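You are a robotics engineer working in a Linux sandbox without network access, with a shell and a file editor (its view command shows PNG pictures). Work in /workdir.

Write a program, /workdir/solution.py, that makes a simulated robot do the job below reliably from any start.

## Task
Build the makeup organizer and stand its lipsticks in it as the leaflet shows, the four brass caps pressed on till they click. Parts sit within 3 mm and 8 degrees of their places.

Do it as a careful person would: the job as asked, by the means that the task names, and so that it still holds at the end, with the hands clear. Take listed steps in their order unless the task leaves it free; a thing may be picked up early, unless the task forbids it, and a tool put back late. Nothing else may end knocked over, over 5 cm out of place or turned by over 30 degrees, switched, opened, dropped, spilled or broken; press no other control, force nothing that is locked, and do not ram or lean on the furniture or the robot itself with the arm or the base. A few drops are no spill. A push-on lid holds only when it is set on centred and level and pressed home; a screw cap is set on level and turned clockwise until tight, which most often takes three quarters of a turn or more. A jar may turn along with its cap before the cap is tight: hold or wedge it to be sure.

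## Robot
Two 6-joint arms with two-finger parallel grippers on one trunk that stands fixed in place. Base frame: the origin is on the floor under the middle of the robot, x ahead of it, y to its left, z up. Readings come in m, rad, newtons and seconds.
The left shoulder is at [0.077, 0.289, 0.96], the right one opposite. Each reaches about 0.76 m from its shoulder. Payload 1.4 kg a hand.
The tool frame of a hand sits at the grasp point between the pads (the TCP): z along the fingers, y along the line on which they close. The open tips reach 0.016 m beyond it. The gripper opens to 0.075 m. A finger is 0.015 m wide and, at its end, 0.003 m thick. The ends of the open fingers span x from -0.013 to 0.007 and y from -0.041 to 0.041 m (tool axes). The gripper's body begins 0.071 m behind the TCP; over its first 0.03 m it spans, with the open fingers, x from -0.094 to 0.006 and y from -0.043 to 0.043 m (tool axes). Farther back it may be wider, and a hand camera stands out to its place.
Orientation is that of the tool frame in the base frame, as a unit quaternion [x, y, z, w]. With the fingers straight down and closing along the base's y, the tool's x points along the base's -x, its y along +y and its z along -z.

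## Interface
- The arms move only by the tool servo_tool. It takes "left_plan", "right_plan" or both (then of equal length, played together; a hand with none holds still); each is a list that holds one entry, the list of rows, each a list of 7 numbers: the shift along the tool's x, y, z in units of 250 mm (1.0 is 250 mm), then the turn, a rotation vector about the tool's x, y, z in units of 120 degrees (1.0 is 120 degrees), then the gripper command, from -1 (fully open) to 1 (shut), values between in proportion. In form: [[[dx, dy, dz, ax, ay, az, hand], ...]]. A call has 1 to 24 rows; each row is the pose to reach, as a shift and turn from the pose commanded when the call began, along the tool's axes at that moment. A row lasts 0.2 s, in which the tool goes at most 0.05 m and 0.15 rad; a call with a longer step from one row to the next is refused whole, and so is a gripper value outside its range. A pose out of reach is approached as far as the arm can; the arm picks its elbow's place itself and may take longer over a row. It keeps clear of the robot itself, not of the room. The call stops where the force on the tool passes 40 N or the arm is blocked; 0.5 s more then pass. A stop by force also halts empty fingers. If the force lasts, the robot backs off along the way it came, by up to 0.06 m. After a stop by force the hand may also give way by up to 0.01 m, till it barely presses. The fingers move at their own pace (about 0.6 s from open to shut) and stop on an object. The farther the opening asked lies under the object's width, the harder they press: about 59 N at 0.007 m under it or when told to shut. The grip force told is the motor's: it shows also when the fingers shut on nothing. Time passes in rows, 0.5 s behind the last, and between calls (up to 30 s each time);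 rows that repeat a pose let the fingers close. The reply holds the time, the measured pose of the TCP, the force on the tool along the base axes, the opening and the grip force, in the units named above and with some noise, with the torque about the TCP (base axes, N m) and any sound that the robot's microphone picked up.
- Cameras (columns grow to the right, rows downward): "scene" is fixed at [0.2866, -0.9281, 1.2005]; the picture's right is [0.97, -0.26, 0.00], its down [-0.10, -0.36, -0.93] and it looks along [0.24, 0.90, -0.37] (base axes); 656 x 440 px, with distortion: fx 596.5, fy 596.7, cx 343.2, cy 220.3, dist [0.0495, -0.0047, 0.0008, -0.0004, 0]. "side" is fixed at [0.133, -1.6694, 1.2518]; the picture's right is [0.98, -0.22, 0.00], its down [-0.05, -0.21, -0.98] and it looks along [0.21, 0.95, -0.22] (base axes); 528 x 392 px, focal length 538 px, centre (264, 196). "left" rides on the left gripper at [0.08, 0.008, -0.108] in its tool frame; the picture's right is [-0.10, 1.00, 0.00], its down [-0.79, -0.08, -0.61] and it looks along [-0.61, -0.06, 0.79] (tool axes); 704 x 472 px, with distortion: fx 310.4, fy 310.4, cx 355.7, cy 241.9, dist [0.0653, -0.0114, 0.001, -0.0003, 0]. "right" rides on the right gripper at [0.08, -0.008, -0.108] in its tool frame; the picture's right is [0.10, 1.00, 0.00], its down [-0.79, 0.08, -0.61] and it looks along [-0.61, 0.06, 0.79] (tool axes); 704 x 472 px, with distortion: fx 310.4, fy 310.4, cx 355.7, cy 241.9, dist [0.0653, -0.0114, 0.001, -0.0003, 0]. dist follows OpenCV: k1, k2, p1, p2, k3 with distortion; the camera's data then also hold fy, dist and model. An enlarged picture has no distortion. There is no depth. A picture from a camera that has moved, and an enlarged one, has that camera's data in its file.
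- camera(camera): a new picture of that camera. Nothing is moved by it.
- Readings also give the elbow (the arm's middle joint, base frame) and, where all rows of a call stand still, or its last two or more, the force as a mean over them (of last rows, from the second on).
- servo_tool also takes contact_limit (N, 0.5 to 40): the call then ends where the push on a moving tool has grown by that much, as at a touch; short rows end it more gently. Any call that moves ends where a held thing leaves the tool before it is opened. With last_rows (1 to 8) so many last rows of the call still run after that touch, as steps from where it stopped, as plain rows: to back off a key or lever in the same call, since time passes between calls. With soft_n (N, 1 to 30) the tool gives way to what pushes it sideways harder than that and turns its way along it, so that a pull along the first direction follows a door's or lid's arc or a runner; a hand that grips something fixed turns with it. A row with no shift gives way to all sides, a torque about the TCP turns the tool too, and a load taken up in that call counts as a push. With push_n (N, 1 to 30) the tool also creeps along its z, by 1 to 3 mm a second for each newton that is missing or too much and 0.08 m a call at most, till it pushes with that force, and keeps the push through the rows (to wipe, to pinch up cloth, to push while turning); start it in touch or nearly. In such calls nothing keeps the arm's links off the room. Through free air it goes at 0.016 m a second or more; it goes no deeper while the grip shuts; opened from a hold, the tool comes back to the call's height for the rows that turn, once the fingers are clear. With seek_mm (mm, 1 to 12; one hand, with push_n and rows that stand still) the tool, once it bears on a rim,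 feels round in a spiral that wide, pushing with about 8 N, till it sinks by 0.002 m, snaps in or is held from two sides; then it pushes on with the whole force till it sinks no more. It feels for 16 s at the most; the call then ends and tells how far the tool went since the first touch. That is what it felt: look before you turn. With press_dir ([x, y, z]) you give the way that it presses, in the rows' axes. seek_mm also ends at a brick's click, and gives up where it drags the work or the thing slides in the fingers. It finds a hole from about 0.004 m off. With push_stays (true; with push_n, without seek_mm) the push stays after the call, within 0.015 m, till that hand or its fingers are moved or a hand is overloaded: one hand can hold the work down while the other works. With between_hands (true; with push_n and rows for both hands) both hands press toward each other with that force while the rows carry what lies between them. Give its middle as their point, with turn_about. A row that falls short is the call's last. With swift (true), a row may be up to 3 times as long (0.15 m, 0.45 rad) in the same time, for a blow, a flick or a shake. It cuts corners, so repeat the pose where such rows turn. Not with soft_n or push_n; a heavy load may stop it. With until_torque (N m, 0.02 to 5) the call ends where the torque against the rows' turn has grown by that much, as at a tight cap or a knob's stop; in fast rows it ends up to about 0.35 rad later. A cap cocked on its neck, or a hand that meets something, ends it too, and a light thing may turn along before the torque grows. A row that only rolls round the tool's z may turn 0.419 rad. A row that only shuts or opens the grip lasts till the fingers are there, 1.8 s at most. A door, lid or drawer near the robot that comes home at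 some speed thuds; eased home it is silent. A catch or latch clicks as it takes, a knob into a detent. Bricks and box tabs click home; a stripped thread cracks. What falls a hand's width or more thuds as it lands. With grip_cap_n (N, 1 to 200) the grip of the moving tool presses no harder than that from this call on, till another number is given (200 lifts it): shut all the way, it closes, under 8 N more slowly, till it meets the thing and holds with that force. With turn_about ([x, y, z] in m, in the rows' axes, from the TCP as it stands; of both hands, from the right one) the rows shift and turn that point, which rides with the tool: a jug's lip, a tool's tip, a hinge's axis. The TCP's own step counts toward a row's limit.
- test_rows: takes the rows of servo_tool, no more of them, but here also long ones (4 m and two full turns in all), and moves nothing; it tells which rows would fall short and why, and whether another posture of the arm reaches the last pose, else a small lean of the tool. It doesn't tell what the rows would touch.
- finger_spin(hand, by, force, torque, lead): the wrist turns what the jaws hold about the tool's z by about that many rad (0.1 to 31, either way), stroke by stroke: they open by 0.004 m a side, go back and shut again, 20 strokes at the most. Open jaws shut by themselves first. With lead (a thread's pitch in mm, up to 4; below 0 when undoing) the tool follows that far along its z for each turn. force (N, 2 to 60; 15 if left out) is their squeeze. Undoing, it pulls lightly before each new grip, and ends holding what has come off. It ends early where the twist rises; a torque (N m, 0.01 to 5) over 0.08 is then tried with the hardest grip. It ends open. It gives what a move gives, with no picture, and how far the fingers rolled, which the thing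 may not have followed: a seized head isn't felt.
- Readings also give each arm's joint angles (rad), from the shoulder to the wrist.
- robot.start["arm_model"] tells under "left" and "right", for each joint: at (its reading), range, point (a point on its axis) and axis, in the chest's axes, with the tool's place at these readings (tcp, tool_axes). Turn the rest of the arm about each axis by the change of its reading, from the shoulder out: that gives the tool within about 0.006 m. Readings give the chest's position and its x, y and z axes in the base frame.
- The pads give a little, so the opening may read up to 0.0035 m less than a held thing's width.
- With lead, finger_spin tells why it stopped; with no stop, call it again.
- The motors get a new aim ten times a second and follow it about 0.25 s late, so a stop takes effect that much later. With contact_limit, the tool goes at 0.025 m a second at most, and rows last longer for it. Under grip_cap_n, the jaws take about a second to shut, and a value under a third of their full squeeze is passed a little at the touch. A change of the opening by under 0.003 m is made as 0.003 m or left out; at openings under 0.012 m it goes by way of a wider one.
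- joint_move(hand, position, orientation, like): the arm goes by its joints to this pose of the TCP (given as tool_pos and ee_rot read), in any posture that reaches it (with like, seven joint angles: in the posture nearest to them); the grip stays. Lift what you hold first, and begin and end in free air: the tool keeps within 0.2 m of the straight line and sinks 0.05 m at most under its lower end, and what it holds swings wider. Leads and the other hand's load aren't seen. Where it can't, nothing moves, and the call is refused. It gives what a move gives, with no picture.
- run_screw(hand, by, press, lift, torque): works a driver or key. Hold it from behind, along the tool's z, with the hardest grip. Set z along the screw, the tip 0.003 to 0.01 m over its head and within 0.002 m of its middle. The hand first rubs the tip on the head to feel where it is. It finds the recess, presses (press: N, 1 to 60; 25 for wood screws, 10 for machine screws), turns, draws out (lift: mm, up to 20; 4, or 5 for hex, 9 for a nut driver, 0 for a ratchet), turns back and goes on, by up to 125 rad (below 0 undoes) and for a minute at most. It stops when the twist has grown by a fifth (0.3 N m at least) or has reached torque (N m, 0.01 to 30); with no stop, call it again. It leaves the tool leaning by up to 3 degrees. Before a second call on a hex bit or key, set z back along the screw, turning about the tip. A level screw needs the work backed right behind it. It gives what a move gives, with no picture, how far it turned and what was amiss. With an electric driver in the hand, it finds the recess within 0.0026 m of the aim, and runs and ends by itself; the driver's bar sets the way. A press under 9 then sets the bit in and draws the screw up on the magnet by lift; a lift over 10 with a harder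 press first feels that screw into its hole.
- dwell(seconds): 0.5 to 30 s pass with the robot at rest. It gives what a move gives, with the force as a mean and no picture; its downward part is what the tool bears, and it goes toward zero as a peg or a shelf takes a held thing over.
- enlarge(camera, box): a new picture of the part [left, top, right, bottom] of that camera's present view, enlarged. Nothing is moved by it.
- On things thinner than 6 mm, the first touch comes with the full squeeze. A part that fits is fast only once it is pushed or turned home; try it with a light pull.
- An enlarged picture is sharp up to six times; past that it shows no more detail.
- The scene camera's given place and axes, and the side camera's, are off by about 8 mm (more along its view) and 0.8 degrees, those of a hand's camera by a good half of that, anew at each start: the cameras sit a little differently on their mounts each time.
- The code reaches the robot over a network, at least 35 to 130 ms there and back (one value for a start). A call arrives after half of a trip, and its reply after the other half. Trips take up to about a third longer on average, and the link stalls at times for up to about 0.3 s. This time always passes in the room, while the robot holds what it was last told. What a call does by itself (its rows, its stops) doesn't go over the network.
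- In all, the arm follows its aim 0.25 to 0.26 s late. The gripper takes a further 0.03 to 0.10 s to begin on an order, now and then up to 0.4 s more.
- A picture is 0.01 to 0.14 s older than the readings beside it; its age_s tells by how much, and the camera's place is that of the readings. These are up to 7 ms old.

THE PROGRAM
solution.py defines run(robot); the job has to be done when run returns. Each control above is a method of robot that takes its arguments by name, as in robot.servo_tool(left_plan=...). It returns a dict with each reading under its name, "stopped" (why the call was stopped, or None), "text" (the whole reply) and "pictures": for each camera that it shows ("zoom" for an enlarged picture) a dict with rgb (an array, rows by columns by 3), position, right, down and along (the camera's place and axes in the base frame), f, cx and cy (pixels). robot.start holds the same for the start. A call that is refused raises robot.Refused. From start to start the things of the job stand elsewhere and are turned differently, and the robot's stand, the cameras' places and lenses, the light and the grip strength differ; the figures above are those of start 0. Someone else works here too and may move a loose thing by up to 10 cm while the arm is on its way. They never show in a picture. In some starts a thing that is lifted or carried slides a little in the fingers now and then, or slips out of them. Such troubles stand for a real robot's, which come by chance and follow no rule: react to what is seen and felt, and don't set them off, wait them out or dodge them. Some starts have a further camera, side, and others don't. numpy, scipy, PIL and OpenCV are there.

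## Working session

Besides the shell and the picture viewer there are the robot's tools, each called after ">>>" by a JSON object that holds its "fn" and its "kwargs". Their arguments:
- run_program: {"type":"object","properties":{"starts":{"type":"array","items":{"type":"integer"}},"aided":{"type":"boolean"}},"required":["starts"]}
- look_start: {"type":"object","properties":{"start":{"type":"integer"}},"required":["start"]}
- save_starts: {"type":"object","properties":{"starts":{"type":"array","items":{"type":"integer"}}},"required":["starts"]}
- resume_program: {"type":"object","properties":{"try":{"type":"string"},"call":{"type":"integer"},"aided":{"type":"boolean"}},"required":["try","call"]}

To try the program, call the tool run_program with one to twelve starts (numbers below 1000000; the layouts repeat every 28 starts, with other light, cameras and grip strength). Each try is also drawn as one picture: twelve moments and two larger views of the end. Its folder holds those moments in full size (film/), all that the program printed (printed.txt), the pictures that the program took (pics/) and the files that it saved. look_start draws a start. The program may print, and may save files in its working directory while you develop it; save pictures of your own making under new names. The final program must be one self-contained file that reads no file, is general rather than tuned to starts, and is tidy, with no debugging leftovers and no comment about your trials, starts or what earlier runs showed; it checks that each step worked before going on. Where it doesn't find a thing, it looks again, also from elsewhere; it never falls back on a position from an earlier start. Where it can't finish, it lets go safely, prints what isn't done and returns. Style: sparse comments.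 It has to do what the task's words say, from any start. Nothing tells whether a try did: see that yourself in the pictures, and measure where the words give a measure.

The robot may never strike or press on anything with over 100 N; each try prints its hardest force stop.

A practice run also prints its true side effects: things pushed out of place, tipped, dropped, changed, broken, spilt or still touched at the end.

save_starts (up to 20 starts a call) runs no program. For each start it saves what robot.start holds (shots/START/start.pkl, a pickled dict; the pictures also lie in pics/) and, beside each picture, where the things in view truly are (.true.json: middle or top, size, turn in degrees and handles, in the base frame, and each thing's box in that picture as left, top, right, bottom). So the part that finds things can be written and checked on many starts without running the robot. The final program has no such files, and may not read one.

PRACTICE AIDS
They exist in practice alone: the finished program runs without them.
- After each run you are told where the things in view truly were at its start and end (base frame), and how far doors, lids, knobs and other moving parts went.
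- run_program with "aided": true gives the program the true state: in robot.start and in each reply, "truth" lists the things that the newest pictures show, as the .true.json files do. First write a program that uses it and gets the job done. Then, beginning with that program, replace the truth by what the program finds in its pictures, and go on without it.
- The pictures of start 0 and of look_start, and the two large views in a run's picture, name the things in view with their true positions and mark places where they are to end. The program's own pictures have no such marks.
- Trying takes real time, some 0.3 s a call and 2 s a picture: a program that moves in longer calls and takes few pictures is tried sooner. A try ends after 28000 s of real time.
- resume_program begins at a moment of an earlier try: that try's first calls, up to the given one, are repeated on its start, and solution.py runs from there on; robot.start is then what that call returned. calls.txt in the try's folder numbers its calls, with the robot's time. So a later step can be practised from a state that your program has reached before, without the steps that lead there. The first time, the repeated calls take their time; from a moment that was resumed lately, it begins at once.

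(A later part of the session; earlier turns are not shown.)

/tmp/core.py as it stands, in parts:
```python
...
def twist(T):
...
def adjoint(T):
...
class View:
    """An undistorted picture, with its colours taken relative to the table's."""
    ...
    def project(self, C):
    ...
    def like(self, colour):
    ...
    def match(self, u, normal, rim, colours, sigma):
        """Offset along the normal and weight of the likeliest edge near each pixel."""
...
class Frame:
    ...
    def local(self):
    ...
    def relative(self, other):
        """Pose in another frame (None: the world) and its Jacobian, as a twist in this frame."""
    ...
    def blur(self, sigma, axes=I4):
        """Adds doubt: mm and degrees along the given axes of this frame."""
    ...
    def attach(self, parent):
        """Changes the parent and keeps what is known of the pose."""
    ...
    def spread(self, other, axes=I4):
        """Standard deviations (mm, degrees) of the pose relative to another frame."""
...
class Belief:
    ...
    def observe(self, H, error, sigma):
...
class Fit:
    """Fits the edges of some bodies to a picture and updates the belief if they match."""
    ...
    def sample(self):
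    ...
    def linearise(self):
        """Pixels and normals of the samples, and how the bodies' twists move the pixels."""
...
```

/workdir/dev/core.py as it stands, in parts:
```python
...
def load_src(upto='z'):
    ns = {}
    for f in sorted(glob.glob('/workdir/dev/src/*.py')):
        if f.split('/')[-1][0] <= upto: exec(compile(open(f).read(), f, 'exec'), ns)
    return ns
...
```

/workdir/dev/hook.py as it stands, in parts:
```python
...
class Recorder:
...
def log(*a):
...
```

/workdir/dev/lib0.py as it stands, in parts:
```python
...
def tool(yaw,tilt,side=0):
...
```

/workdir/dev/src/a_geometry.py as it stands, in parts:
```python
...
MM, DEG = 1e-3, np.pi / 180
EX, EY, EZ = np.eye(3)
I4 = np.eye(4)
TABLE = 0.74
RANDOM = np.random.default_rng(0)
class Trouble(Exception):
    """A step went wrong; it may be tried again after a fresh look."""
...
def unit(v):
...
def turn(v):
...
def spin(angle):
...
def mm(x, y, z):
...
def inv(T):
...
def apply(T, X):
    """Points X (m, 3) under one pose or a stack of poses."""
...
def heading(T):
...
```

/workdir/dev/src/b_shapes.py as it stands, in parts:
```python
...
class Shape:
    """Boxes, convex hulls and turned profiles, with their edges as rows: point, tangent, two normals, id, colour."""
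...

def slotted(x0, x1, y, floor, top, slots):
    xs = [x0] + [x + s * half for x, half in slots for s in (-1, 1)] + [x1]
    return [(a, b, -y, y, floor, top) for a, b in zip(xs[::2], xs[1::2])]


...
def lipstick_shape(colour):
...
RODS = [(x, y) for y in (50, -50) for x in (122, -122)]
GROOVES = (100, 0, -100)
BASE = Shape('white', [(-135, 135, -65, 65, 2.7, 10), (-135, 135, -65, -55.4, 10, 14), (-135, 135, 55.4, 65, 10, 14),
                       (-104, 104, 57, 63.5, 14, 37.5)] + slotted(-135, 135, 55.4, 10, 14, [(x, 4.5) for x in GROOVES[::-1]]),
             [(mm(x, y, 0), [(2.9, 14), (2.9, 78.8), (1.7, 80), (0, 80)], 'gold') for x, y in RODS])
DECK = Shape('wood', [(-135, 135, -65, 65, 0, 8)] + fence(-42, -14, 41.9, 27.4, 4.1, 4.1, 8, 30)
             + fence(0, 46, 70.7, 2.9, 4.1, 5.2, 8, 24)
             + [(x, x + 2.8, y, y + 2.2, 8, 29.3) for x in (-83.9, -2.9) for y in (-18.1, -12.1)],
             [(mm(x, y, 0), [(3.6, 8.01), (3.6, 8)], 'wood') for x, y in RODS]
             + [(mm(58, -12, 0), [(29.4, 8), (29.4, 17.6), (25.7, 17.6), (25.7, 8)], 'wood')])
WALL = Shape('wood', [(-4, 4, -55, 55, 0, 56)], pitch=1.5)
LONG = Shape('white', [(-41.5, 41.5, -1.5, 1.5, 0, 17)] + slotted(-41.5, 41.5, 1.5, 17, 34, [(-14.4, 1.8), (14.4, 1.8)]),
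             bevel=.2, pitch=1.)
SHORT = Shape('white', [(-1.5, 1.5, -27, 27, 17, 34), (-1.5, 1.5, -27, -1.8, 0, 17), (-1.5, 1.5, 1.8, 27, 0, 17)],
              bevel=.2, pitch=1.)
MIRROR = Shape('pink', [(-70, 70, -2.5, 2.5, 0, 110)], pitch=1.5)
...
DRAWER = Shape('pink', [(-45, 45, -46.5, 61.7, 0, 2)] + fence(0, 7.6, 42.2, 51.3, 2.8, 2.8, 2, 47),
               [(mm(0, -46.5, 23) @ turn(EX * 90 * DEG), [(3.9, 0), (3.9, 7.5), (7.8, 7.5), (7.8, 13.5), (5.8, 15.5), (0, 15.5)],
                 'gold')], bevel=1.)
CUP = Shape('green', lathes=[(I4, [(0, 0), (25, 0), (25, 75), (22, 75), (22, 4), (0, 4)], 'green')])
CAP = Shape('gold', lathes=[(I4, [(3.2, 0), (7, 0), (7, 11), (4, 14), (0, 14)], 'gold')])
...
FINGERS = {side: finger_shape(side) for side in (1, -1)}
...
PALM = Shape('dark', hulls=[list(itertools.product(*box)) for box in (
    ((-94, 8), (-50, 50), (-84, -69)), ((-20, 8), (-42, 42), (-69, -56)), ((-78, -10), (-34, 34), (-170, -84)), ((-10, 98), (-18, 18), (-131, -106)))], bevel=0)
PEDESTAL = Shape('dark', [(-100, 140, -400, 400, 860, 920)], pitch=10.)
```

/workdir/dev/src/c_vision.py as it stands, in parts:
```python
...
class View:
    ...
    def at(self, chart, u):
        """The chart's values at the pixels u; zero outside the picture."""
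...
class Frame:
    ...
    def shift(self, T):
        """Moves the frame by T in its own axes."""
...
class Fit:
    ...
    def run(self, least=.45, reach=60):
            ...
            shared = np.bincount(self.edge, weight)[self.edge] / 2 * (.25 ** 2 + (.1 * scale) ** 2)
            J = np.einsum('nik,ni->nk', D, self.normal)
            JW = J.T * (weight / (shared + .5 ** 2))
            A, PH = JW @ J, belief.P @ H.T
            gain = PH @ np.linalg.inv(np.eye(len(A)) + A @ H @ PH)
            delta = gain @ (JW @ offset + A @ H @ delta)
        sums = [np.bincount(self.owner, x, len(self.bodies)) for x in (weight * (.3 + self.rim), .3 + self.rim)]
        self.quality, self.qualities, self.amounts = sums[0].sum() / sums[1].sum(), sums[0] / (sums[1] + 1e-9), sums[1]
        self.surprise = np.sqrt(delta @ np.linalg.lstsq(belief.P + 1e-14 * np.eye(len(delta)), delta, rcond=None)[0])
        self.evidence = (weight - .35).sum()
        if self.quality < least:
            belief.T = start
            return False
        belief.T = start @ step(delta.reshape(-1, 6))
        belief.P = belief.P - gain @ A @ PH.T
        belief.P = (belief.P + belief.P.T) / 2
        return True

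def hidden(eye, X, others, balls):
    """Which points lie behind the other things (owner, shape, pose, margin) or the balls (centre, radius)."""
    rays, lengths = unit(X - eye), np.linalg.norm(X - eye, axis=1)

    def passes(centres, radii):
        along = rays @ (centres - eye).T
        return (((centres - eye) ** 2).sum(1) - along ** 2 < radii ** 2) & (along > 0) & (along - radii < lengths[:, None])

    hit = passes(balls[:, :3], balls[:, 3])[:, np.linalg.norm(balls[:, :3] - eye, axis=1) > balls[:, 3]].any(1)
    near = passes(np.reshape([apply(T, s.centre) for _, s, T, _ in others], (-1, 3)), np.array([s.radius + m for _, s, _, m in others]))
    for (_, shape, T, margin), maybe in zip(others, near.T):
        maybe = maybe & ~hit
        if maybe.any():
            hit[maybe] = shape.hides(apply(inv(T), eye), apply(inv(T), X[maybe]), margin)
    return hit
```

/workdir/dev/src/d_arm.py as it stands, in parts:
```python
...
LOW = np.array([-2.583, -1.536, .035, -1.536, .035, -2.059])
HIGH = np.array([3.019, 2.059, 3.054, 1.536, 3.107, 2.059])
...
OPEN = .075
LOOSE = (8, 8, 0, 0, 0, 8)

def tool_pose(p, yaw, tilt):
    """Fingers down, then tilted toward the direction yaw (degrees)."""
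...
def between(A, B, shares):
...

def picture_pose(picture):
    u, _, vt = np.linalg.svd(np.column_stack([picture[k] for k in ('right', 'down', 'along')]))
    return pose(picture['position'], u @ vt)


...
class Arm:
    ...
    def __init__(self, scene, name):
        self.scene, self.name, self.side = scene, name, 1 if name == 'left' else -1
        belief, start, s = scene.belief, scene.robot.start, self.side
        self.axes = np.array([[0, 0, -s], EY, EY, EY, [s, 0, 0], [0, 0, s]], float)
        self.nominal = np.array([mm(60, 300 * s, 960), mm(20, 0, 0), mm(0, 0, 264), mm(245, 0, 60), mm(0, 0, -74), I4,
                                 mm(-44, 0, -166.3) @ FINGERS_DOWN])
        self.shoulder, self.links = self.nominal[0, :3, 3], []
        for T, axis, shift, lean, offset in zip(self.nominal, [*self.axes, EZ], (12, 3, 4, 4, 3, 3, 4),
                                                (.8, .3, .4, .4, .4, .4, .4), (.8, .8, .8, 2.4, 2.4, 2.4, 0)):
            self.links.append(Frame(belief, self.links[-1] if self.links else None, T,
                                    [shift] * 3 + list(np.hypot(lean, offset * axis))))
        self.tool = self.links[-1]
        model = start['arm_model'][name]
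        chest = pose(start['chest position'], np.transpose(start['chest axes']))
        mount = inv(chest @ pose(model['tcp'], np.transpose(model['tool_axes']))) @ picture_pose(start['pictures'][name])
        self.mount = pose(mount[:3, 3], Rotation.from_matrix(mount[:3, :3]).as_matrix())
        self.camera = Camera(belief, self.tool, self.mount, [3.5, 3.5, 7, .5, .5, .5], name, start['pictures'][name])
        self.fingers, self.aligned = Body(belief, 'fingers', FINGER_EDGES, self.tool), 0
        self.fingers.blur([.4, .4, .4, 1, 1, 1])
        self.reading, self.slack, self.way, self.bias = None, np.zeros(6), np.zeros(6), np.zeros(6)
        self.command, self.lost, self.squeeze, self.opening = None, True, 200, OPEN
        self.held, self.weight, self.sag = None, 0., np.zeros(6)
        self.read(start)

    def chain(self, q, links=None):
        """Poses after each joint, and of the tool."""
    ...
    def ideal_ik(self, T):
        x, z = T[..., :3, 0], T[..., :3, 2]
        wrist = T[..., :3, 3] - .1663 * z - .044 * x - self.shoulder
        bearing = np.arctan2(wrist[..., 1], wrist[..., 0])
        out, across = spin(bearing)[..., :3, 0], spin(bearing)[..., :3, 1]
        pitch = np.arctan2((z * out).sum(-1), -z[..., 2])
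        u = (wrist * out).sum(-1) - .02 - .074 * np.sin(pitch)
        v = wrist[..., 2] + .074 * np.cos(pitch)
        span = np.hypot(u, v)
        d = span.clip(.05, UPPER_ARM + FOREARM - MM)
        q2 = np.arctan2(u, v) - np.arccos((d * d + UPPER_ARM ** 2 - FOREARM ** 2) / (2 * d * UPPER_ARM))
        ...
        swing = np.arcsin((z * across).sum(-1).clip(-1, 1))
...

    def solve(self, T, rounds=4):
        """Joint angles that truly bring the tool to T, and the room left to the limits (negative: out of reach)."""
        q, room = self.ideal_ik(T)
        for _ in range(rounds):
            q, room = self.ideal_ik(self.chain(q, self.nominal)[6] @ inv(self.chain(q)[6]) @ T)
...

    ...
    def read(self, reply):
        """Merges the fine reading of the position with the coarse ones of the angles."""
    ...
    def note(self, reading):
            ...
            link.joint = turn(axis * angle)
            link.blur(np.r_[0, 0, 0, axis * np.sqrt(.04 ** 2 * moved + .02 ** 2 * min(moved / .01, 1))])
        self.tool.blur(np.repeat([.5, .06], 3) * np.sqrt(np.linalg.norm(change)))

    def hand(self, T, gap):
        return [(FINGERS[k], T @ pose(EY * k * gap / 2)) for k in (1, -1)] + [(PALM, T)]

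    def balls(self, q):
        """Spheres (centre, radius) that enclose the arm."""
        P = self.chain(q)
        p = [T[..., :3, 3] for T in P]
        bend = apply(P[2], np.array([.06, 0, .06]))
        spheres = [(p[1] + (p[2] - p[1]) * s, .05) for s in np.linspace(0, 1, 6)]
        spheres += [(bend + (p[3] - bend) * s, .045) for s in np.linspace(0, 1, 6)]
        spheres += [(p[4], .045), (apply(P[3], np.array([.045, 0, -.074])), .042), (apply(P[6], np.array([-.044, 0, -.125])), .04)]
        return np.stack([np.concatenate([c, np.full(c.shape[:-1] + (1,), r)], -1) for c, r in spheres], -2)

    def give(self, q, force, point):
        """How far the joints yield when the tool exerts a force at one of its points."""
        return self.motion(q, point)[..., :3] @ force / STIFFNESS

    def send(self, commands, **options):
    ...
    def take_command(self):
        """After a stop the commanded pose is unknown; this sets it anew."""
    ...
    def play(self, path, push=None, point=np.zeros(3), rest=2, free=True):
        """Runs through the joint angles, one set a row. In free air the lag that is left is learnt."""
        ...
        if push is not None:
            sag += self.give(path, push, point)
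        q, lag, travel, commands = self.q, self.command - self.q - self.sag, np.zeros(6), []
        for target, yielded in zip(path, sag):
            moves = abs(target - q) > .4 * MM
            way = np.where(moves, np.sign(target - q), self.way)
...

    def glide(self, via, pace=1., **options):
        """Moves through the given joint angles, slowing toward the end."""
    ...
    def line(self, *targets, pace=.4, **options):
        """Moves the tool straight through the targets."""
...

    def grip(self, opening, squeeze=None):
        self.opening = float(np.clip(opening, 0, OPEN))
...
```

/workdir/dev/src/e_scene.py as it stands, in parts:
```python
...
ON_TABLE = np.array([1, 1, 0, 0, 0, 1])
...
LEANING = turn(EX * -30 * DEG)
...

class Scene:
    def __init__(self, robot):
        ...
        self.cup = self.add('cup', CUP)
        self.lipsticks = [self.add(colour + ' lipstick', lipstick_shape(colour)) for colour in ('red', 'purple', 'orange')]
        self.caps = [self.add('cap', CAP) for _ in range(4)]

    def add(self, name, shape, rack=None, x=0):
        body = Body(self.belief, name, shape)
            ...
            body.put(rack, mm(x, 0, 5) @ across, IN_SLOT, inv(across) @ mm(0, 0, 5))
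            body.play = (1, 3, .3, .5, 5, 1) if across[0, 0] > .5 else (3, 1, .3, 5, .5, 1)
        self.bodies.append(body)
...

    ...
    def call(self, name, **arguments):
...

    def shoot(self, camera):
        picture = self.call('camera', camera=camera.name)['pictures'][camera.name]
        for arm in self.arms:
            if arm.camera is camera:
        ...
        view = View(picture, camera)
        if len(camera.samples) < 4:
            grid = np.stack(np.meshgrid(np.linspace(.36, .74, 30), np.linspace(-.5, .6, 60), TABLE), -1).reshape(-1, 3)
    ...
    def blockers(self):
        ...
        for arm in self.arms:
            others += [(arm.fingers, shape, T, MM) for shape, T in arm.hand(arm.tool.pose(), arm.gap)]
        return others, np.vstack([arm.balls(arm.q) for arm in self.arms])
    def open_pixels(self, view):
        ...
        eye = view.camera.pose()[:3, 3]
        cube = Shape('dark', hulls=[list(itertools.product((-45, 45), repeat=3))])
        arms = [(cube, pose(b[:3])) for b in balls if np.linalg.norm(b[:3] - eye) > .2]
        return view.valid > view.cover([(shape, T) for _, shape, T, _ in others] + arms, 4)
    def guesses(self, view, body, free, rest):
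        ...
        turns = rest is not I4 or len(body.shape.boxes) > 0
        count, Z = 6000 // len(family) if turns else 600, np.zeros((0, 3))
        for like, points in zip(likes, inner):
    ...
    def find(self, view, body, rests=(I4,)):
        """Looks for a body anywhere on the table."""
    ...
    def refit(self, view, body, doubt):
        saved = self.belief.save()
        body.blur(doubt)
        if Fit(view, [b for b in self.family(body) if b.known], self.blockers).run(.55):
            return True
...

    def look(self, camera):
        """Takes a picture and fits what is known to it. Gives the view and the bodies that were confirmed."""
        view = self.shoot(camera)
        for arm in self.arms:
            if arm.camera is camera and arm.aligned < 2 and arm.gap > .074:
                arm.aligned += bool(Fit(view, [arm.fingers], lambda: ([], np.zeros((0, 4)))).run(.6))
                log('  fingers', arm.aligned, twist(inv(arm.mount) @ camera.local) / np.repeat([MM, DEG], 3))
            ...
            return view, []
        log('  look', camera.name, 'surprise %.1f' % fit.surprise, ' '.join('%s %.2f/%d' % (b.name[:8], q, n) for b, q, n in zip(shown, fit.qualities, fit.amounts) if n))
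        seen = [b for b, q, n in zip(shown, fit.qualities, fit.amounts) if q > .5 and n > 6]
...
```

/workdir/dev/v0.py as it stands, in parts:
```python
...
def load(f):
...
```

```bash
cd /workdir; cat > dev/src/f_plan.py <<'E'


# ---------------------------------------------------------------- grasps, routes and places to set things down

PAD = np.array([-1, 0, 8]) * MM
TILTS = (-40, -28, -15, 0, 10, 20, 28, 35, 42, 48, 54, 61, 68)
ROOM = 15 * MM


def distances(moving, things, cap):
    """Least distance, up to cap, of each thing from the moving shapes at each of their poses."""
    centres, radii = np.array([apply(T, A.centre) for A, T in moving]), np.array([[A.radius] for A, _ in moving])
    D = np.full((len(things), centres.shape[1]), cap)
    for row, (_, B, TB) in zip(D, things):
        back = inv(TB)
        for (A, TA), near in zip(moving, B.outside(apply(back, centres)) < radii + cap):
            near = np.flatnonzero(near)
            if len(near):
                T = back @ TA[near]
                for Q, X in ((B, apply(T, A.cloud)), (A, apply(inv(T), B.cloud))):
                    rough = Q.outside(X)
                    i, j = np.nonzero(rough < cap)
                    np.minimum.at(row, near[i], np.maximum(Q.distance(X[i, j]), rough[i, j]))
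    return D


class Grips:
    """Tool poses on a part: a row for each way to hold it, a column for each turn under which the part looks the same.

    A pinch gives x, y, the height of the fingertips, the bearing of the tool's tilt, the width and a cost.
    """

    def __init__(self, shape, turns, squeeze, weight, pinches):
        x, y, z, yaw, width, cost, tilt = np.transpose([(*pinch, tilt) for pinch in pinches for tilt in TILTS])
        z = z + 8 * (abs(np.cos(tilt * DEG)) + abs(np.sin(tilt * DEG)))
        T, width = tool_pose(np.c_[x, y, z] * MM, yaw, tilt) @ pose(-PAD), width * MM
        free = distances(hand(T, width + 8 * MM), [(None, shape, I4)], 3 * MM)[0] > 1.5 * MM
        self.T, self.width = spin(np.arange(turns) * 2 * np.pi / turns) @ T[free, None], width[free]
        self.cost = (cost + ((tilt - 15) / 55) ** 2)[free]
        self.opening, self.release = np.minimum(self.width + 17 * MM, OPEN), np.maximum(self.width + 8 * MM, 12.5 * MM)
        self.squeeze, self.weight, self.rise = squeeze, weight, (shape.high[2] - z[free] * MM).clip(0, .02) + .03


def both_ways(x, y, z, yaw, width, cost):
    return [(x, y, z, yaw + half, width, cost) for half in (0, 180)]


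GRIPS = {
    BASE: Grips(BASE, 1, 200, 4., [p for x in (0, -35, 35) for p in both_ways(x, 60.25, 17, 0, 6.5, abs(x) / 50)]),
    WALL: Grips(WALL, 2, 40, .35, [(0, y, 36, 90, 8, abs(y) / 80) for y in (0, -20, 20, -36)]),
    DECK: Grips(DECK, 1, 200, 2.3, both_ways(.55, -14, 12, 90, 6.9, 0) + both_ways(-24, 15.45, 12, 0, 4.1, .2)
                + both_ways(-24, -43.45, 12, 0, 4.1, .8)),
    CAP: Grips(CAP, 24, 40, .1, [(0, 0, 3, 0, 14, 0)]),
    DRAWER: Grips(DRAWER, 1, 40, .7, [p for s in (1, -1) for p in both_ways(43.6 * s, -26, 28, 90, 2.8, .2)
                                      + both_ways(24 * s, -45.1, 28, 0, 2.8, .2) + both_ways(43.6 * s, 8, 28, 90, 2.8, .3)]
                  + both_ways(0, 60.3, 28, 0, 2.8, .3)),
    LONG: Grips(LONG, 2, 30, .1, [(x, 0, 21, 0, 3, abs(x) / 80) for x in (0, -26, 26)]),
    SHORT: Grips(SHORT, 2, 30, .05, [(0, y, 24, 90, 3, 0) for y in (-15, 15)]),
    CUP: Grips(CUP, 24, 18, .6, [(0, 0, 53, 0, 50, 0)]),
    MIRROR: Grips(MIRROR, 1, 40, 1.2, [p for x in (0, -25, 25, -48, 48) for p in both_ways(x, 0, 88, 0, 5, abs(x) / 60)]),
}
GRIPS.update({shape: Grips(shape, 24, 25, .25, [(0, 0, 60, 0, 20, 0)]) for shape in LIPSTICKS})


class Seat:
    """Where a part is to end. The way in lists its offsets from there (mm); the hand lets go at the last."""

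    def __init__(self, parent, T, way, mouth=0, short=0):
        self.parent, self.T, self.way, self.mouth, self.short = parent, T, way, mouth * MM, short * MM

    def pose(self):
        return (self.parent.pose() if self.parent else I4) @ self.T

    def poses(self):
        return pose(np.array(self.way) * MM @ self.pose()[:3, :3].T) @ self.pose()


def from_above(parent, T, mouth=0, short=0, clear=0):
    return Seat(parent, T, [(0, 0, max(mouth, clear) + 16), (0, 0, short)], mouth, short)


class Planner(Scene):
    def __init__(self, robot):
        super().__init__(robot)
        base, deck = self.base, self.deck
        self.seats = {deck: from_above(base, mm(0, 0, 66), 14), self.long: from_above(deck, mm(-42, -14, 8), 22),
                      self.cup: from_above(deck, mm(58, -12, 8), 9.6), self.mirror: from_above(deck, mm(0, 46, 8), 16)}
        for bodies, seats in (
                (self.walls, [from_above(base, mm(x, 0, 10), 4, clear=24) for x in GROOVES]),
                (self.caps, [from_above(base, mm(x, y, 74), 6) for x, y in RODS]),
                (self.drawers, [Seat(base, mm(x, -4.7, 14), [(0, -142, 14), (0, -130, 2.5), (0, -80, 2.5), (0, -50, 0)])
                                for x in (50, -50)]),
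                (self.shorts, [from_above(deck, mm(-42 + x, -14, 8), 34) for x in (14.4, -14.4)]),
                (self.lipsticks, [from_above(deck, mm(-42 + x, -28.4, 8), 34) for x in (-28.9, 0, 28.9)])):
            self.seats.update(zip(bodies, seats))
        self.reserved = []

    def obstacles(self, arm=None, skip=()):
        things = [(b, b.shape, b.pose()) for b in self.bodies if b.known and b not in skip]
        for other in self.arms if arm else ():
            if other is not arm:
                things += [(other, shape, T) for shape, T in other.solids(other.q, other.gap)]
        return things + [(None, PEDESTAL, I4), ('table', TABLETOP, I4)]

    def movable(self, body):
        """Whether a thing in the way can be set aside."""
        return body in self.caps + self.lipsticks + self.drawers + [self.cup] and body.parent is None

    def effort(self, arm, T, exact=False):
        """Joint angles for the tool poses, and a cost that grows toward the arm's limits."""
        q, room = arm.solve(T, 2 * exact)
        return q, np.where(room > 0, .1 / (abs(room) + .04), np.inf)

    def assess(self, arm, body, seat=None):
        """For each grasp, the cost of taking the body where it is, or of bringing it to the seat, and what is in the way."""
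        grips, family = GRIPS[body.shape], self.family(body)
        way = seat.poses() if seat else np.array([mm(0, 0, 30), I4]) @ body.pose()
        way = np.concatenate([between(a, b, [0, .5]) for a, b in zip(way, way[1:])] + [way[-1:]])
        T = way[:, None, None] @ grips.T
        T = np.concatenate([T, [pose(np.outer(grips.rise, EZ))[:, None] @ T[-1]]])
        q, cost = self.effort(arm, T, True)
        cost, found = cost.max(0), {}
        i, j = np.nonzero(np.isfinite(cost))
        if len(i):
            things = self.obstacles(arm, family)
            things = [t for t in things if t[0] not in self.arms]
            D = distances(arm.solids(q[:, i, j].reshape(-1, 6), np.tile((grips.release if seat else grips.opening)[i], len(T))),
                          things, ROOM).reshape(len(things), len(T), -1).min(1)
            near = self.family(self.base) + ['table'] + ([] if seat or not body.parent else self.family(body.parent))
            hit = D < np.array([[1.2 * MM if t[0] in near else 12 * MM if t[0] is self.leaflet else 5 * MM] for t in things])
            if seat:
                bumped = distances([(body.shape, way)], things, ROOM).min(1) < 6 * MM
                hit |= (bumped & [t[0] not in near for t in things])[:, None]
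            price = np.array([[2.5 if self.movable(t[0]) else np.inf] for t in things])
            cost[i, j] += np.where(hit, price, .5 * (1 - D / ROOM) ** 3).sum(0)
            found = {key: [t[0] for t, h in zip(things, column) if h] for key, column in zip(zip(i, j), hit.T)}
        return cost + grips.cost[:, None] / 2, found

    def free_ground(self, body, patches):
        """Distance of each cell of the table from its edge and the patches, and from that and the movable things too."""
        taken = np.array([~self.table_mask()] * 2, np.uint8)
        outlines = [(self.movable(b), apply(b.pose(), b.shape.hull)) for b in self.bodies if b.known and b not in self.family(body)]
        for soft, P in outlines + [(False, P) for P in patches]:
            for layer in taken[int(soft):]:
                cv2.fillConvexPoly(layer, cv2.convexHull(cells(P)), 1)
        return [(cv2.distanceTransform(1 - layer, cv2.DIST_L2, 5) - 1) * CELL for layer in taken]

    def elbow_room(self, maps, shape, T):
        """The least value of each map under the shape at each pose."""
        ground = np.linspace(shape.low, shape.high, int(shape.radius / .012) + 2)
        u = cells(apply(T, np.array([(x, y, shape.centre[2]) for x in ground[:, 0] for y in ground[:, 1]])))
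        return [chart[u[..., 1], u[..., 0]].min(-1) for chart in maps]

    def parks(self, body, patches):
        """Poses at which the body could be set down, and their costs."""
        grips = GRIPS[body.shape]
        yaws = np.arange(0, 360, 30) * DEG if grips.T.shape[1] < 3 else [0]
        x, y, yaw = np.reshape(np.meshgrid(np.arange(.3, .69, .025), np.arange(-.65, .7, .025), yaws), (3, -1))
        T = pose(np.c_[x, y, np.full(len(x), TABLE)]) @ spin(yaw)
        hard, soft = self.elbow_room(self.free_ground(body, patches), body.shape, T)
        cost = np.where(hard > .012, 2.5 * (soft < .012) + (1 - np.minimum(soft / .07, 1)) ** 2 * 1.5, np.inf)
        cost += np.linalg.norm(T[:, :3, 3] - body.pose()[:3, 3], axis=1) + RANDOM.uniform(0, .1, len(T))
        order = np.argsort(cost)[:np.isfinite(cost).sum()]
        order = order[np.sort(np.unique(np.c_[x // .05, y // .05, yaw][order], axis=0, return_index=True)[1])][:900]
        return T[order], cost[order]

    def plan(self, body, seat, patches=None):
        """The next move of the body toward its seat, by way of the table if need be; with patches, a move off these.

        Gives the arm, the grasp, its turns for taking and for putting, where to put it and the things in the way.
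        """
        grips = GRIPS[body.shape]
        take = [self.assess(arm, body) for arm in self.arms]
        put = [self.assess(arm, body, seat) for arm in self.arms]
        first, last = (np.array([cost.min(1) for cost, _ in table]) for table in (take, put))
        best = (first + last).min() if patches is None else np.inf
        if best > 4.5 and len(body.shape.boxes) != 1 and body.shape not in (LONG, SHORT):
            places, price = self.parks(body, self.reserved + (patches or []))
            lowest = np.min([apply(T, shape.hull)[..., 2].min(-1) for shape, T in hand(grips.T[:, 0], grips.opening)], 0)
            C = np.array([self.effort(arm, places[:, None, None] @ grips.T)[1].min(2) for arm in self.arms]).swapaxes(0, 1)
            C, exact = C + np.where(lowest > 1.2 * MM, grips.cost / 2, np.inf), {}
            onward = np.minimum(last, 30) if patches is not None else last
            for _ in range(12 * bool(len(places))):
                ahead, left = onward, np.full(len(places), np.inf)
                for _ in range(3):
                    left = np.minimum(left, (C + ahead).min((1, 2)) + price + 2)
                    ahead = (C + left[:, None, None]).min(0)
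                totals = (C + first).min((1, 2)) + left
                k = totals.argmin()
                if totals[k] >= best:
                    break
                if k in exact:
                    seat, put = exact[k]
                    best, last = totals[k], C[k]
                    break
                park = from_above(None, places[k], clear=14)
                exact[k] = park, [self.assess(arm, body, park) for arm in self.arms]
                refined = np.array([cost.min(1) for cost, _ in exact[k][1]])
                alike = (abs(places - places[k]).max((1, 2)) < .03) & [m not in exact for m in range(len(places))]
                C[alike], C[k] = np.maximum(C[alike], np.minimum(refined, C[alike] + 1)), refined
            else:
                totals = {k: (C[k] + first).min() + left[k] for k in exact}
                if totals and min(totals.values()) < best:
                    k = min(totals, key=totals.get)
                    (seat, put), best, last = exact[k], totals[k], C[k]
        if not np.isfinite(best):
            raise Trouble(f'no way to move the {body.name}')
        a, row = np.unravel_index((first + last).argmin(), first.shape)
        turns = take[a][0][row].argmin(), put[a][0][row].argmin()
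        log('plan', body.name, self.arms[a].name, 'row', row, 'turns', turns, 'tilt %.0f' % (np.arccos(-grips.T[row, 0, 2, 2]) / DEG), 'cost %.1f %.1f %.1f' % (first[a, row], last[a, row], best), 'seat' if seat.parent else 'park %s %.0f' % (seat.T[:2, 3], heading(seat.T) / DEG), [b.name for b in take[a][1][row, turns[0]] + put[a][1][row, turns[1]]])
        return self.arms[a], row, turns, seat, take[a][1][row, turns[0]] + put[a][1][row, turns[1]]

    def route(self, arm, goal):
        """Joint angles by which the arm gets to the goal, keeping as clear as the two ends allow."""
        things, gap = self.obstacles(arm, self.family(arm.held) if arm.held else ()), max(arm.gap, arm.opening)
        ends = np.array([arm.q, goal])
        tools = arm.chain(ends)[6]

        def clearance(q):
            return distances(arm.solids(q, gap, arm.held), things, 25 * MM)

        def raised(T, height, lean=0.):
            out = unit((T[:3, 3] - arm.shoulder) * [1, 1, 0])
            T = pose(T[:3, 3] + EZ * height) @ turn(np.cross(out, EZ) * lean) @ pose(R=T[:3, :3])
            return arm.solve(T, 1)[0].clip(LOW + [0, .05, .3, .05, .3, .05], HIGH - [0, .05, .45, .05, .3, .05])

        at_ends, top = clearance(ends), tools[:, 2, 3].max()
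        options = [[]] + [[raised(T, top + h - T[2, 3]) for T in tools] for h in (.025, .05, .08, .12, .17)]
        options += [[raised(T, min(h, .05)) for T in tools[:1]] + [raised(T, top + h - T[2, 3], lean) for T in tools]
                    + [raised(T, min(h, .05)) for T in tools[1:]] for h in (.1, .16, .22, .28) for lean in (0, .35)]
        for _ in range(30):
            options.append([raised(pose(RANDOM.normal(size=3) * size) @ T, h) for T, size, h in
                            zip(tools[[0, 0, 1, 1]], (.015, .06, .06, .015), (.04, .16, .16, .04))])
        best = -np.inf, None
        for via in options:
            via = np.array([arm.q, *via, goal])
            travel = np.r_[0, np.cumsum(np.linalg.norm(np.diff(via, axis=0) * [.5, .4, .4, .25, .25, .12], axis=1))]
            s = np.linspace(0, travel[-1], int(travel[-1] / .014) + 3)
            needed = np.minimum(np.minimum(at_ends[:, :1] + .08 * s, at_ends[:, 1:] + .08 * s[::-1]) - 1.5 * MM, 20 * MM)
            q = np.column_stack([np.interp(s, travel, x) for x in via.T])
            best = max(best, ((clearance(q) - needed).min(), via[1:]), key=lambda option: option[0])
            if best[0] >= 0:
                break
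        if best[0] < -6 * MM:
            raise Trouble(f'no free route for the {arm.name} arm')
        return best[1]
E
python - <<'E'
import re
def sub(f,a,b,n=1):
    p='/workdir/dev/src/'+f; s=open(p).read(); assert a in s,(f,a); open(p,'w').write(s.replace(a,b) if n==0 else s.replace(a,b,n))
sub('b_shapes.py','''def slotted(''','''class Ball:
    """A piece of an arm."""
    centre, radius = np.zeros(3), 46 * MM
    cloud = unit(np.array([p for p in itertools.product((-1, 0, 1), repeat=3) if any(p)])) * radius

    def distance(self, X):
        return np.linalg.norm(X, axis=-1) - self.radius

    outside = distance

    def solids(self):
        return [self.cloud]


def slotted(''')
sub('b_shapes.py','''PEDESTAL =''','''LIPSTICKS = [lipstick_shape(colour) for colour in ('red', 'purple', 'orange')]
BALL = Ball()
TABLETOP = Shape('table', [(150, 1200, -1000, 1000, 700, 740)], pitch=500.)
PEDESTAL =''')
sub('e_scene.py','''[self.add(colour + ' lipstick', lipstick_shape(colour)) for colour in ('red', 'purple', 'orange')]''','''[self.add(shape.colour + ' lipstick', shape) for shape in LIPSTICKS]''')
sub('d_arm.py','''def picture_pose(''','''def hand(T, gap):
    return [(FINGERS[k], T @ pose(np.multiply.outer(gap * k / 2, EY))) for k in (1, -1)] + [(PALM, T)]


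def picture_pose(''')
s=open('/workdir/dev/src/d_arm.py').read()
a=s.index('    def hand(self'); b=s.index('    def give(')
s=s[:a]+'''    def balls(self, q):
        """Centres of the balls that enclose the arm."""
        P = self.chain(q)
        p = [T[..., :3, 3] for T in P]
        bend = apply(P[2], np.array([.06, 0, .06]))
        return np.array([p[1] + (p[2] - p[1]) * s for s in np.linspace(.2, 1, 5)]
                        + [bend + (p[3] - bend) * s for s in np.linspace(0, 1, 5)]
                        + [p[4], apply(P[3], np.array([.045, 0, -.074])), apply(P[6], np.array([-.044, 0, -.125]))])

    def solids(self, q, gap, load=None):
        T = self.chain(q)[6]
        return hand(T, gap) + [(BALL, pose(c)) for c in self.balls(q)] + ([(load.shape, T @ load.local)] if load else [])

'''+s[b:]
s=s.replace('''        q, room = self.ideal_ik(T)
        for _ in range(rounds):''','''        q, room = self.ideal_ik(self.nominal[0] @ inv(self.links[0].local) @ T)
        for _ in range(rounds):''')
s=s.replace('''        out, across = spin(bearing)[..., :3, 0], spin(bearing)[..., :3, 1]
''','''        out = unit(wrist * [1, 1, 0])
        across = out[..., [1, 0, 2]] * [-1, 1, 1]
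''')
s=s.replace("(12, 3, 4, 4, 3, 3, 4),","((12, 8, 5), 3, 4, 4, 3, 3, 4),").replace("[shift] * 3 + list(np.hypot(lean, offset * axis))","np.r_[np.broadcast_to(shift, 3), np.hypot(lean, offset * axis)]")
s=s.replace("np.sqrt(.04 ** 2 * moved + .02 ** 2 * min(moved / .01, 1))","np.sqrt(.07 ** 2 * moved + .03 ** 2 * min(moved / .01, 1))").replace("np.repeat([.5, .06], 3) * np.sqrt","np.repeat([.8, .1], 3) * np.sqrt")
open('/workdir/dev/src/d_arm.py','w').write(s)
sub('c_vision.py','''    hit = passes(balls[:, :3], balls[:, 3])[:, np.linalg.norm(balls[:, :3] - eye, axis=1) > balls[:, 3]].any(1)''','''    hit = passes(balls[np.linalg.norm(balls - eye, axis=1) > BALL.radius], BALL.radius).any(1)''')
sub('c_vision.py','''or the balls (centre, radius).''','''or the arms' balls.''')
sub('c_vision.py','''        self.surprise = np.sqrt(delta @ np.linalg.lstsq(belief.P + 1e-14 * np.eye(len(delta)), delta, rcond=None)[0])
''','')
sub('e_scene.py',"arm.hand(arm.tool.pose(), arm.gap)","hand(arm.tool.pose(), arm.gap)")
sub('e_scene.py','''        cube = Shape('dark', hulls=[list(itertools.product((-45, 45), repeat=3))])
        arms = [(cube, pose(b[:3])) for b in balls if np.linalg.norm(b[:3] - eye) > .2]''','''        arms = [(BALL, pose(b)) for b in balls if np.linalg.norm(b - eye) > .2]''')
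sub('e_scene.py',"np.zeros((0, 4))","np.zeros((0, 3))")
sub('e_scene.py',"'surprise %.1f' % fit.surprise, ","")
E
```

```text
(no output)
```

```bash
cd /workdir; python - <<'E'
def sub(f,a,b,n=1):
    p='/workdir/dev/src/'+f; s=open(p).read(); assert a in s,(f,a); open(p,'w').write(s.replace(a,b) if n==0 else s.replace(a,b,n))
sub('e_scene.py','''class Scene:''','''CELL = 5 * MM
GRID = np.stack(np.meshgrid(np.arange(.1, 1.05, CELL), np.arange(-1, 1, CELL), TABLE), -1)[:, :, 0]


def cells(P):
    return np.rint((P[..., :2] - GRID[0, 0, :2]) / CELL).clip(0, np.array(GRID.shape[1::-1]) - 1).astype(np.int32)


class Scene:''')
sub('e_scene.py','''MM


CELL''','''MM
CELL''')
sub('e_scene.py','''        self.caps = [self.add('cap', CAP) for _ in range(4)]
''','''        self.caps = [self.add('cap', CAP) for _ in range(4)]
        self.bare = np.zeros(GRID.shape[:2], np.uint8)
''')
sub('e_scene.py','''    def shoot(self, camera):
        picture = self.call('camera', camera=camera.name)['pictures'][camera.name]
''','''    def shoot(self, camera, points=None):
        """A picture; enlarged about the points, if any."""
        if points is None:
            picture = self.call('camera', camera=camera.name)['pictures'][camera.name]
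        else:
            plain = camera.plain
            u, size = plain.project(apply(inv(camera.pose()), points)), np.array([plain.w, plain.h])
            half = size / 2 * np.clip(((np.ptp(u, axis=0) + 30) / size).max(), .3 if camera.parent else .18, 1)
            middle = ((u.max(0) + u.min(0)) / 2).clip(half, size - half)
            box = np.r_[middle - half, middle + half].round().astype(int).tolist()
            picture = self.call('enlarge', camera=camera.name, box=box)['pictures']['zoom']
''')
sub('e_scene.py','''        if len(camera.samples) < 4:''','''        if len(camera.samples) < 4 and points is None:''')
sub('e_scene.py','''    def look(self, camera):''','''    def look(self, camera, points=None):''')
sub('e_scene.py','''        view = self.shoot(camera)
''','''        view = self.shoot(camera, points)
''')
sub('e_scene.py','''        body.blur(doubt)
''','''        body.blur(*doubt)
''')
sub('e_scene.py','''body.play = (1, 3, .3, .5, 5, 1) if across[0, 0] > .5 else (3, 1, .3, 5, .5, 1)''','''body.play = (1, 3, .3, .5, 5, 1), inv(across)''')
sub('d_arm.py','LOOSE = (8, 8, 0, 0, 0, 8)','LOOSE = (8, 8, 0, 0, 0, 8), I4')
s=open('/workdir/dev/src/e_scene.py').read()
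s+='''
    def scan(self, camera):
        """Looks, and searches the picture for whatever is missing."""
        view = self.look(camera)[0]
        for body in self.bodies:
            if not body.known and body.parent is None:
                self.find(view, body, [LEANING if body is self.leaflet else I4])
        if camera.parent:
            self.bare |= view.at(view.like('table') * view.valid, view.project(apply(inv(camera.pose()), GRID))) > .6
        return view

    def table_mask(self):
        count, labels, sizes, _ = cv2.connectedComponentsWithStats(cv2.morphologyEx(self.bare, cv2.MORPH_OPEN, np.ones((5, 5))))
        mask = np.zeros_like(self.bare)
        if count > 1:
            inside = np.argwhere(labels == 1 + sizes[1:, cv2.CC_STAT_AREA].argmax())[:, ::-1]
            cv2.fillConvexPoly(mask, cv2.convexHull(inside.astype(np.int32)), 1)
        return cv2.erode(mask, np.ones((7, 7))) > 0
'''
open('/workdir/dev/src/e_scene.py','w').write(s)

sub('d_arm.py','''            sag += self.give(path, push, point)
''','''            sag += self.give(path, push, point)
        share = np.minimum(np.arange(1, len(path) + 1) / min(len(path), 6), 1)[:, None]
        sag += (1 - share) * (self.sag - sag[0])
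''')
sub('d_arm.py','''    def grip(self''','''    def settle(self, T, point, tolerance, tries=3):
        """Nudges the tool till a point of it is within the tolerance of where the pose T has it."""
        for k in range(tries + 1):
            now = self.tool.pose()
            miss = np.linalg.norm(np.r_[apply(now, point) - apply(T, point), twist(inv(now) @ T)[3:] * .03])
            if miss < tolerance or k == tries:
                return miss
            self.play([self.solve(T)[0]])

    def relax(self):
        """Takes the push off whatever the tool touches."""
        start, self.way, self.sag = self.command, np.zeros(6), np.zeros(6)
        self.send(start + np.minimum(np.arange(1, 5) / 3, 1)[:, None] * (self.q + self.bias - start))

    def grip(self''')
E
cat > dev/src/g_work.py <<'E'


# ---------------------------------------------------------------- the work

SURVEY = [(.33, .14, .98, -10, 0), (.5, .14, .98, -15, 18), (.5, .46, .98, 15, 18), (.33, .46, .98, 10, 0)]
SECOND_LOOKS = [(.58, .3, .99, 0, 35), (.52, .02, 1., -35, 33), (.5, .56, .98, 35, 25), (.42, .3, .94, 0, 5),
                (.38, .02, .96, -45, 10), (.6, .16, 1.02, -5, 42), (.3, .6, .97, 45, 5), (.27, .3, .95, 0, 0)]
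HOME = (.27, .48, 1.01, 40, 12)
IN_HAND = np.array([1, .15, 1, .5, 2, .5])


def station(arm, x, y, z, yaw, tilt):
    return tool_pose([x, y * arm.side, z], yaw * arm.side, tilt)


def lifted(T, height):
    return pose(EZ * height) @ T


class Builder(Planner):
    def go(self, arm, T):
        q, room = arm.solve(T)
        if room < -.035:
            raise Trouble(f'out of the {arm.name} arm\'s reach')
        if arm.lost:
            arm.take_command()
        arm.glide(self.route(arm, q), .7 if arm.held else 1)

    def retire(self, *arms):
        for arm in arms:
            home = station(arm, *HOME)
            if not arm.held and np.linalg.norm(arm.tool.pose()[:3, 3] - home[:3, 3]) > .05:
                self.go(arm, home)

    def other(self, arm):
        return self.arms[arm is self.arms[0]]

    def missing(self):
        return [b for b in self.bodies if b.parent is None and (not b.known or b.credit < 2) and not (b.known and b is self.leaflet)]

    def search(self, stations, enough=True):
        """Looks over the table from one place after another, till each thing has been seen twice."""
        for arm in self.arms:
            for place in stations:
                if enough and not self.missing():
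                    return
                self.retire(self.other(arm))
                arm.opening = OPEN * (arm.aligned < 2)
                try:
                    self.go(arm, station(arm, *place))
                except Trouble as trouble:
                    log('   ', trouble)
                    continue
                self.scan(arm.camera)

    def survey(self):
        self.search(SURVEY, False)
        self.retire(*self.arms)
        for camera in self.fixed[:1]:
            self.scan(camera)
        for k in range(0, len(SECOND_LOOKS), 2):
            log('missing', [(b.name, b.known) for b in self.missing()])
            self.search(SECOND_LOOKS[k:k + 2])
            for body in self.missing():
                if k and body.shape is CAP:
                    body.known = False

    def confirm(self, arm, body, points=None):
        for _ in range(2):
            if body in self.look(arm.camera, points)[1]:
                return
            points = None
        raise Trouble(f'the {body.name} is not where it was')

    def take(self, arm, body, row, turns):
        grips = GRIPS[body.shape]
        G, rise, planned = grips.T[row, turns[0]], grips.rise[row], body.pose()
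        arm.opening = grips.opening[row]
        self.go(arm, lifted(planned @ G, rise))
        self.confirm(arm, body)
        arm.line(lifted(body.pose() @ G, rise - .025))
        self.confirm(arm, body)
        if np.linalg.norm(apply(body.pose() @ G, PAD) - apply(planned @ G, PAD)) > .012:
            raise Trouble(f'the {body.name} has been moved')
        arm.settle(lifted(body.pose() @ G, rise - .025), PAD, 2.5 * MM)
        arm.line(body.pose() @ G, pace=.2)
        miss = arm.settle(body.pose() @ G, PAD, 1.5 * MM)
        reply = arm.grip(0, grips.squeeze)
        log('took', body.name, 'miss %.1f gap %.1f' % (miss / MM, arm.gap / MM), reply[arm.name + '_grasp_force'])
        if not -4.5 * MM < arm.gap - grips.width[row] < 3 * MM:
            arm.grip(grips.opening[row])
            raise Trouble(f'the fingers missed the {body.name}')
        body.attach(arm.tool)
        body.shift(G @ inv(grips.T[row, turns[1]]))
        G = grips.T[row, turns[1]]
        body.blur([.7, 3, .7, 3, 1.5, 3], G)
        fixed = [1, 3, 5] if len(body.shape.boxes) else [1, 3]
        H = adjoint(inv(G)) @ body.relative(arm.tool)[1]
        self.belief.observe(H[fixed], -twist(body.local @ G)[fixed], np.array([.5 * MM, DEG, DEG])[:len(fixed)])
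        arm.held, arm.weight, body.play = body, grips.weight, (5 * IN_HAND, G)
        log('   in hand', twist(body.local @ G) / np.repeat([MM, DEG], 3))
        arm.line(lifted(arm.tool.pose(), .03), pace=.2)
        body.blur(IN_HAND, G)
        self.confirm(arm, body)
        log('   in hand', twist(body.local @ G) / np.repeat([MM, DEG], 3))

    def offset(self, body, seat):
        """Shift and turn of the body from its seat, in the seat's axes."""
        d = twist(inv(seat.pose()) @ body.pose())
        return d * [1, 1, 1, 1, 1, len(body.shape.boxes) > 0]

    def watch(self, arm, body, seat, close):
        body.blur(body.play[0] / 15, body.play[1])
        low = body.shape.hull * [1, 1, .5]
        points = np.vstack([apply(body.pose(), low), apply(seat.pose(), low * 1.2)])
        self.confirm(arm, body, points if close else None)
        log('   watch', self.offset(body, seat) / np.repeat([MM, DEG], 3), 'sd', body.spread(seat.parent))
        if close and seat.parent:
            self.look(self.fixed[0], points)
            log('   scene', self.offset(body, seat) / np.repeat([MM, DEG], 3), 'sd', body.spread(seat.parent))

    def insert(self, arm, body, seat):
        """Lowers the held part into its seat, feeling about under a light push where it catches."""
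        def aim(height, shift=(0, 0), yaw=0):
            return seat.pose() @ pose([*shift, height]) @ spin(yaw) @ inv(body.local)

        foot, turns = body.local[:3, 3], np.arange(1, 21) / 20
        for attempt in range(3):
            for _ in range(2):
                arm.line(aim(seat.mouth + 4 * MM), pace=.2)
                arm.settle(aim(seat.mouth + 4 * MM), foot, .8 * MM)
                self.watch(arm, body, seat, True)
                if np.linalg.norm(self.offset(body, seat)[:2]) < 1.5 * MM:
                    break
            arm.settle(aim(seat.mouth + 4 * MM), foot, .6 * MM, 4)
            height, stuck = seat.mouth + 2 * MM, 0
            while stuck < 4:
                goal = max(height - 6 * MM, seat.short - 1.5 * MM)
                if stuck:
                    radius = (1.5 + 1.5 * stuck) * MM * np.minimum(turns * 2, 1) * (turns < 1)
                    path = [aim(max(height - MM, goal), r * spin(a * 4 * np.pi)[:2, 0], r * 6 * np.sin(a * 6 * np.pi)) for r, a in zip(radius, turns)]
                    arm.play(arm.solve(np.array(path))[0], -EZ * (1 + .5 * stuck), foot, free=False)
                else:
                    arm.line(aim(goal), pace=.06, free=False)
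                before, height = height, self.offset(body, seat)[2]
                log('   insert', stuck, self.offset(body, seat) / np.repeat([MM, DEG], 3))
                if height < seat.short + 1.2 * MM:
                    return
                stuck = 0 if before - height > (1.5 if stuck else 4.2) * MM else stuck + 1
            (seat.parent or body).blur(ON_TABLE * 1.5)
        raise Trouble(f'the {body.name} did not go in')

    def let_go(self, arm, body, seat, opening):
        arm.relax()
        arm.held, arm.weight = None, 0.
        body.attach(seat.parent)
        arm.grip(opening)
        body.blur([1, 1, 1, 2, 2, 2])
        body.play = np.array([3, 3, 3, 4, 4, 4]), I4
        self.base.blur(ON_TABLE * .7)
        arm.line(lifted(arm.tool.pose(), .04), pace=.25)

    def move(self, body, seat):
        arm, row, turns, seat, in_way = self.plan(body, seat)
        self.retire(self.other(arm))
        self.take(arm, body, row, turns)
        self.go(arm, seat.poses()[0] @ inv(body.local))
        self.watch(arm, body, seat, False)
        self.insert(arm, body, seat)
        self.let_go(arm, body, seat, GRIPS[body.shape].release[row])
        self.confirm(arm, body)
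        log('placed', body.name, self.offset(body, seat) / np.repeat([MM, DEG], 3))
E
cat >> dev/hook.py <<'E'
class _Pk(_pickle.Pickler):
    def persistent_id(s, o):
        if isinstance(o, Recorder): return 'robot'
        if isinstance(o, type) and globals().get(o.__name__) is o: return ('g', o.__name__)
        if isinstance(o, Shape): return ('l', LIPSTICKS.index(o)) if o in LIPSTICKS else ('g', [k for k, v in globals().items() if v is o][0])
        if isinstance(o, View): return ('v', o.f, tuple(o.c), o.w, o.h)
def checkpoint(S, tag=''):
    name = f'ck{S.robot.n + 1}.pkl'; _Pk(open(name, 'wb')).dump(S); log('CHECKPOINT', S.robot.n, tag, 'cpu %.0f' % _time.process_time())
def restore(path, robot):
    class U(_pickle.Unpickler):
        def persistent_load(s, p):
            if p == 'robot': return robot
            if p[0] == 'v':
                v = View.__new__(View); v.f, v.c, v.w, v.h = p[1], np.array(p[2]), p[3], p[4]; return v
            return globals()[p[1]] if p[0] == 'g' else LIPSTICKS[p[1]]
    return U(open(path, 'rb')).load()
_look = Scene.look; _shots = [0]
def _look2(S, camera, points=None):
    view, seen = _look(S, camera, points); _shots[0] += 1
    if isinstance(S.robot, Recorder):
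        im = view.image.astype(np.uint8)[..., ::-1].copy(); known = [b for b in S.bodies if b.known]
        for k in (1, -1):
            for arm in S.arms:
                pass
        f = Fit(view, [b for b in known if b in seen or b.parent is not None or b.shape.radius > .1], S.blockers)
        if f.bodies: f.sample()
        if f.count:
            f.linearise(); o, w = view.match(f.u, f.normal, f.rim, f.colours, 1.2 * max(1, view.f * MM / np.median(f.depth) / 5))
            for u, k in zip(f.u, w): cv2.circle(im, tuple(np.rint(u * 8).astype(int)), 6, (0, 255, 0) if k > .4 else (0, 0, 255), -1, cv2.LINE_AA, 3)
        cv2.imwrite('o%03d.jpg' % S.robot.n, im); log('  picture', S.robot.n)
    return view, seen
Scene.look = _look2
E
sed -i '/for k in (1, -1):$/,+2d' dev/hook.py
cat > /tmp/e.py <<'E'
def run(robot):
    robot=Recorder(robot); S=Builder(robot)
    S.survey(); checkpoint(S,'survey')
    print('missing',[(b.name,b.known) for b in S.missing()],'cpu %.0f'%_time.process_time(),robot.n)
E
cat > dev/build.sh <<'E'
cd /workdir; cat dev/src/*.py dev/hook.py ${1:-/tmp/e.py} > solution.py; python -c "
import time; t=time.time(); exec(open('/workdir/solution.py').read()); print('built',time.time()-t)"
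E
sh dev/build.sh; python - <<'E'
import sys; sys.path.insert(0,'/workdir/dev')
from core import *
ns=load_src(); 
for s,g in ns['GRIPS'].items(): print([k for k,v in ns.items() if v is s],g.T.shape,len(s.cloud))
print(len(ns['PALM'].cloud),len(ns['FINGERS'][1].cloud))
E
```

```text
built 1.1894772052764893
['BASE'] (38, 1, 4, 4) 467
['WALL'] (52, 2, 4, 4) 112
['DECK'] (61, 1, 4, 4) 420
['CAP'] (13, 24, 4, 4) 92
['DRAWER'] (138, 1, 4, 4) 162
['LONG'] (39, 2, 4, 4) 76
['SHORT'] (26, 2, 4, 4) 74
['CUP'] (13, 24, 4, 4) 268
['MIRROR'] (126, 1, 4, 4) 80
[] (13, 24, 4, 4) 212
[] (13, 24, 4, 4) 212
[] (13, 24, 4, 4) 212
694 218
```

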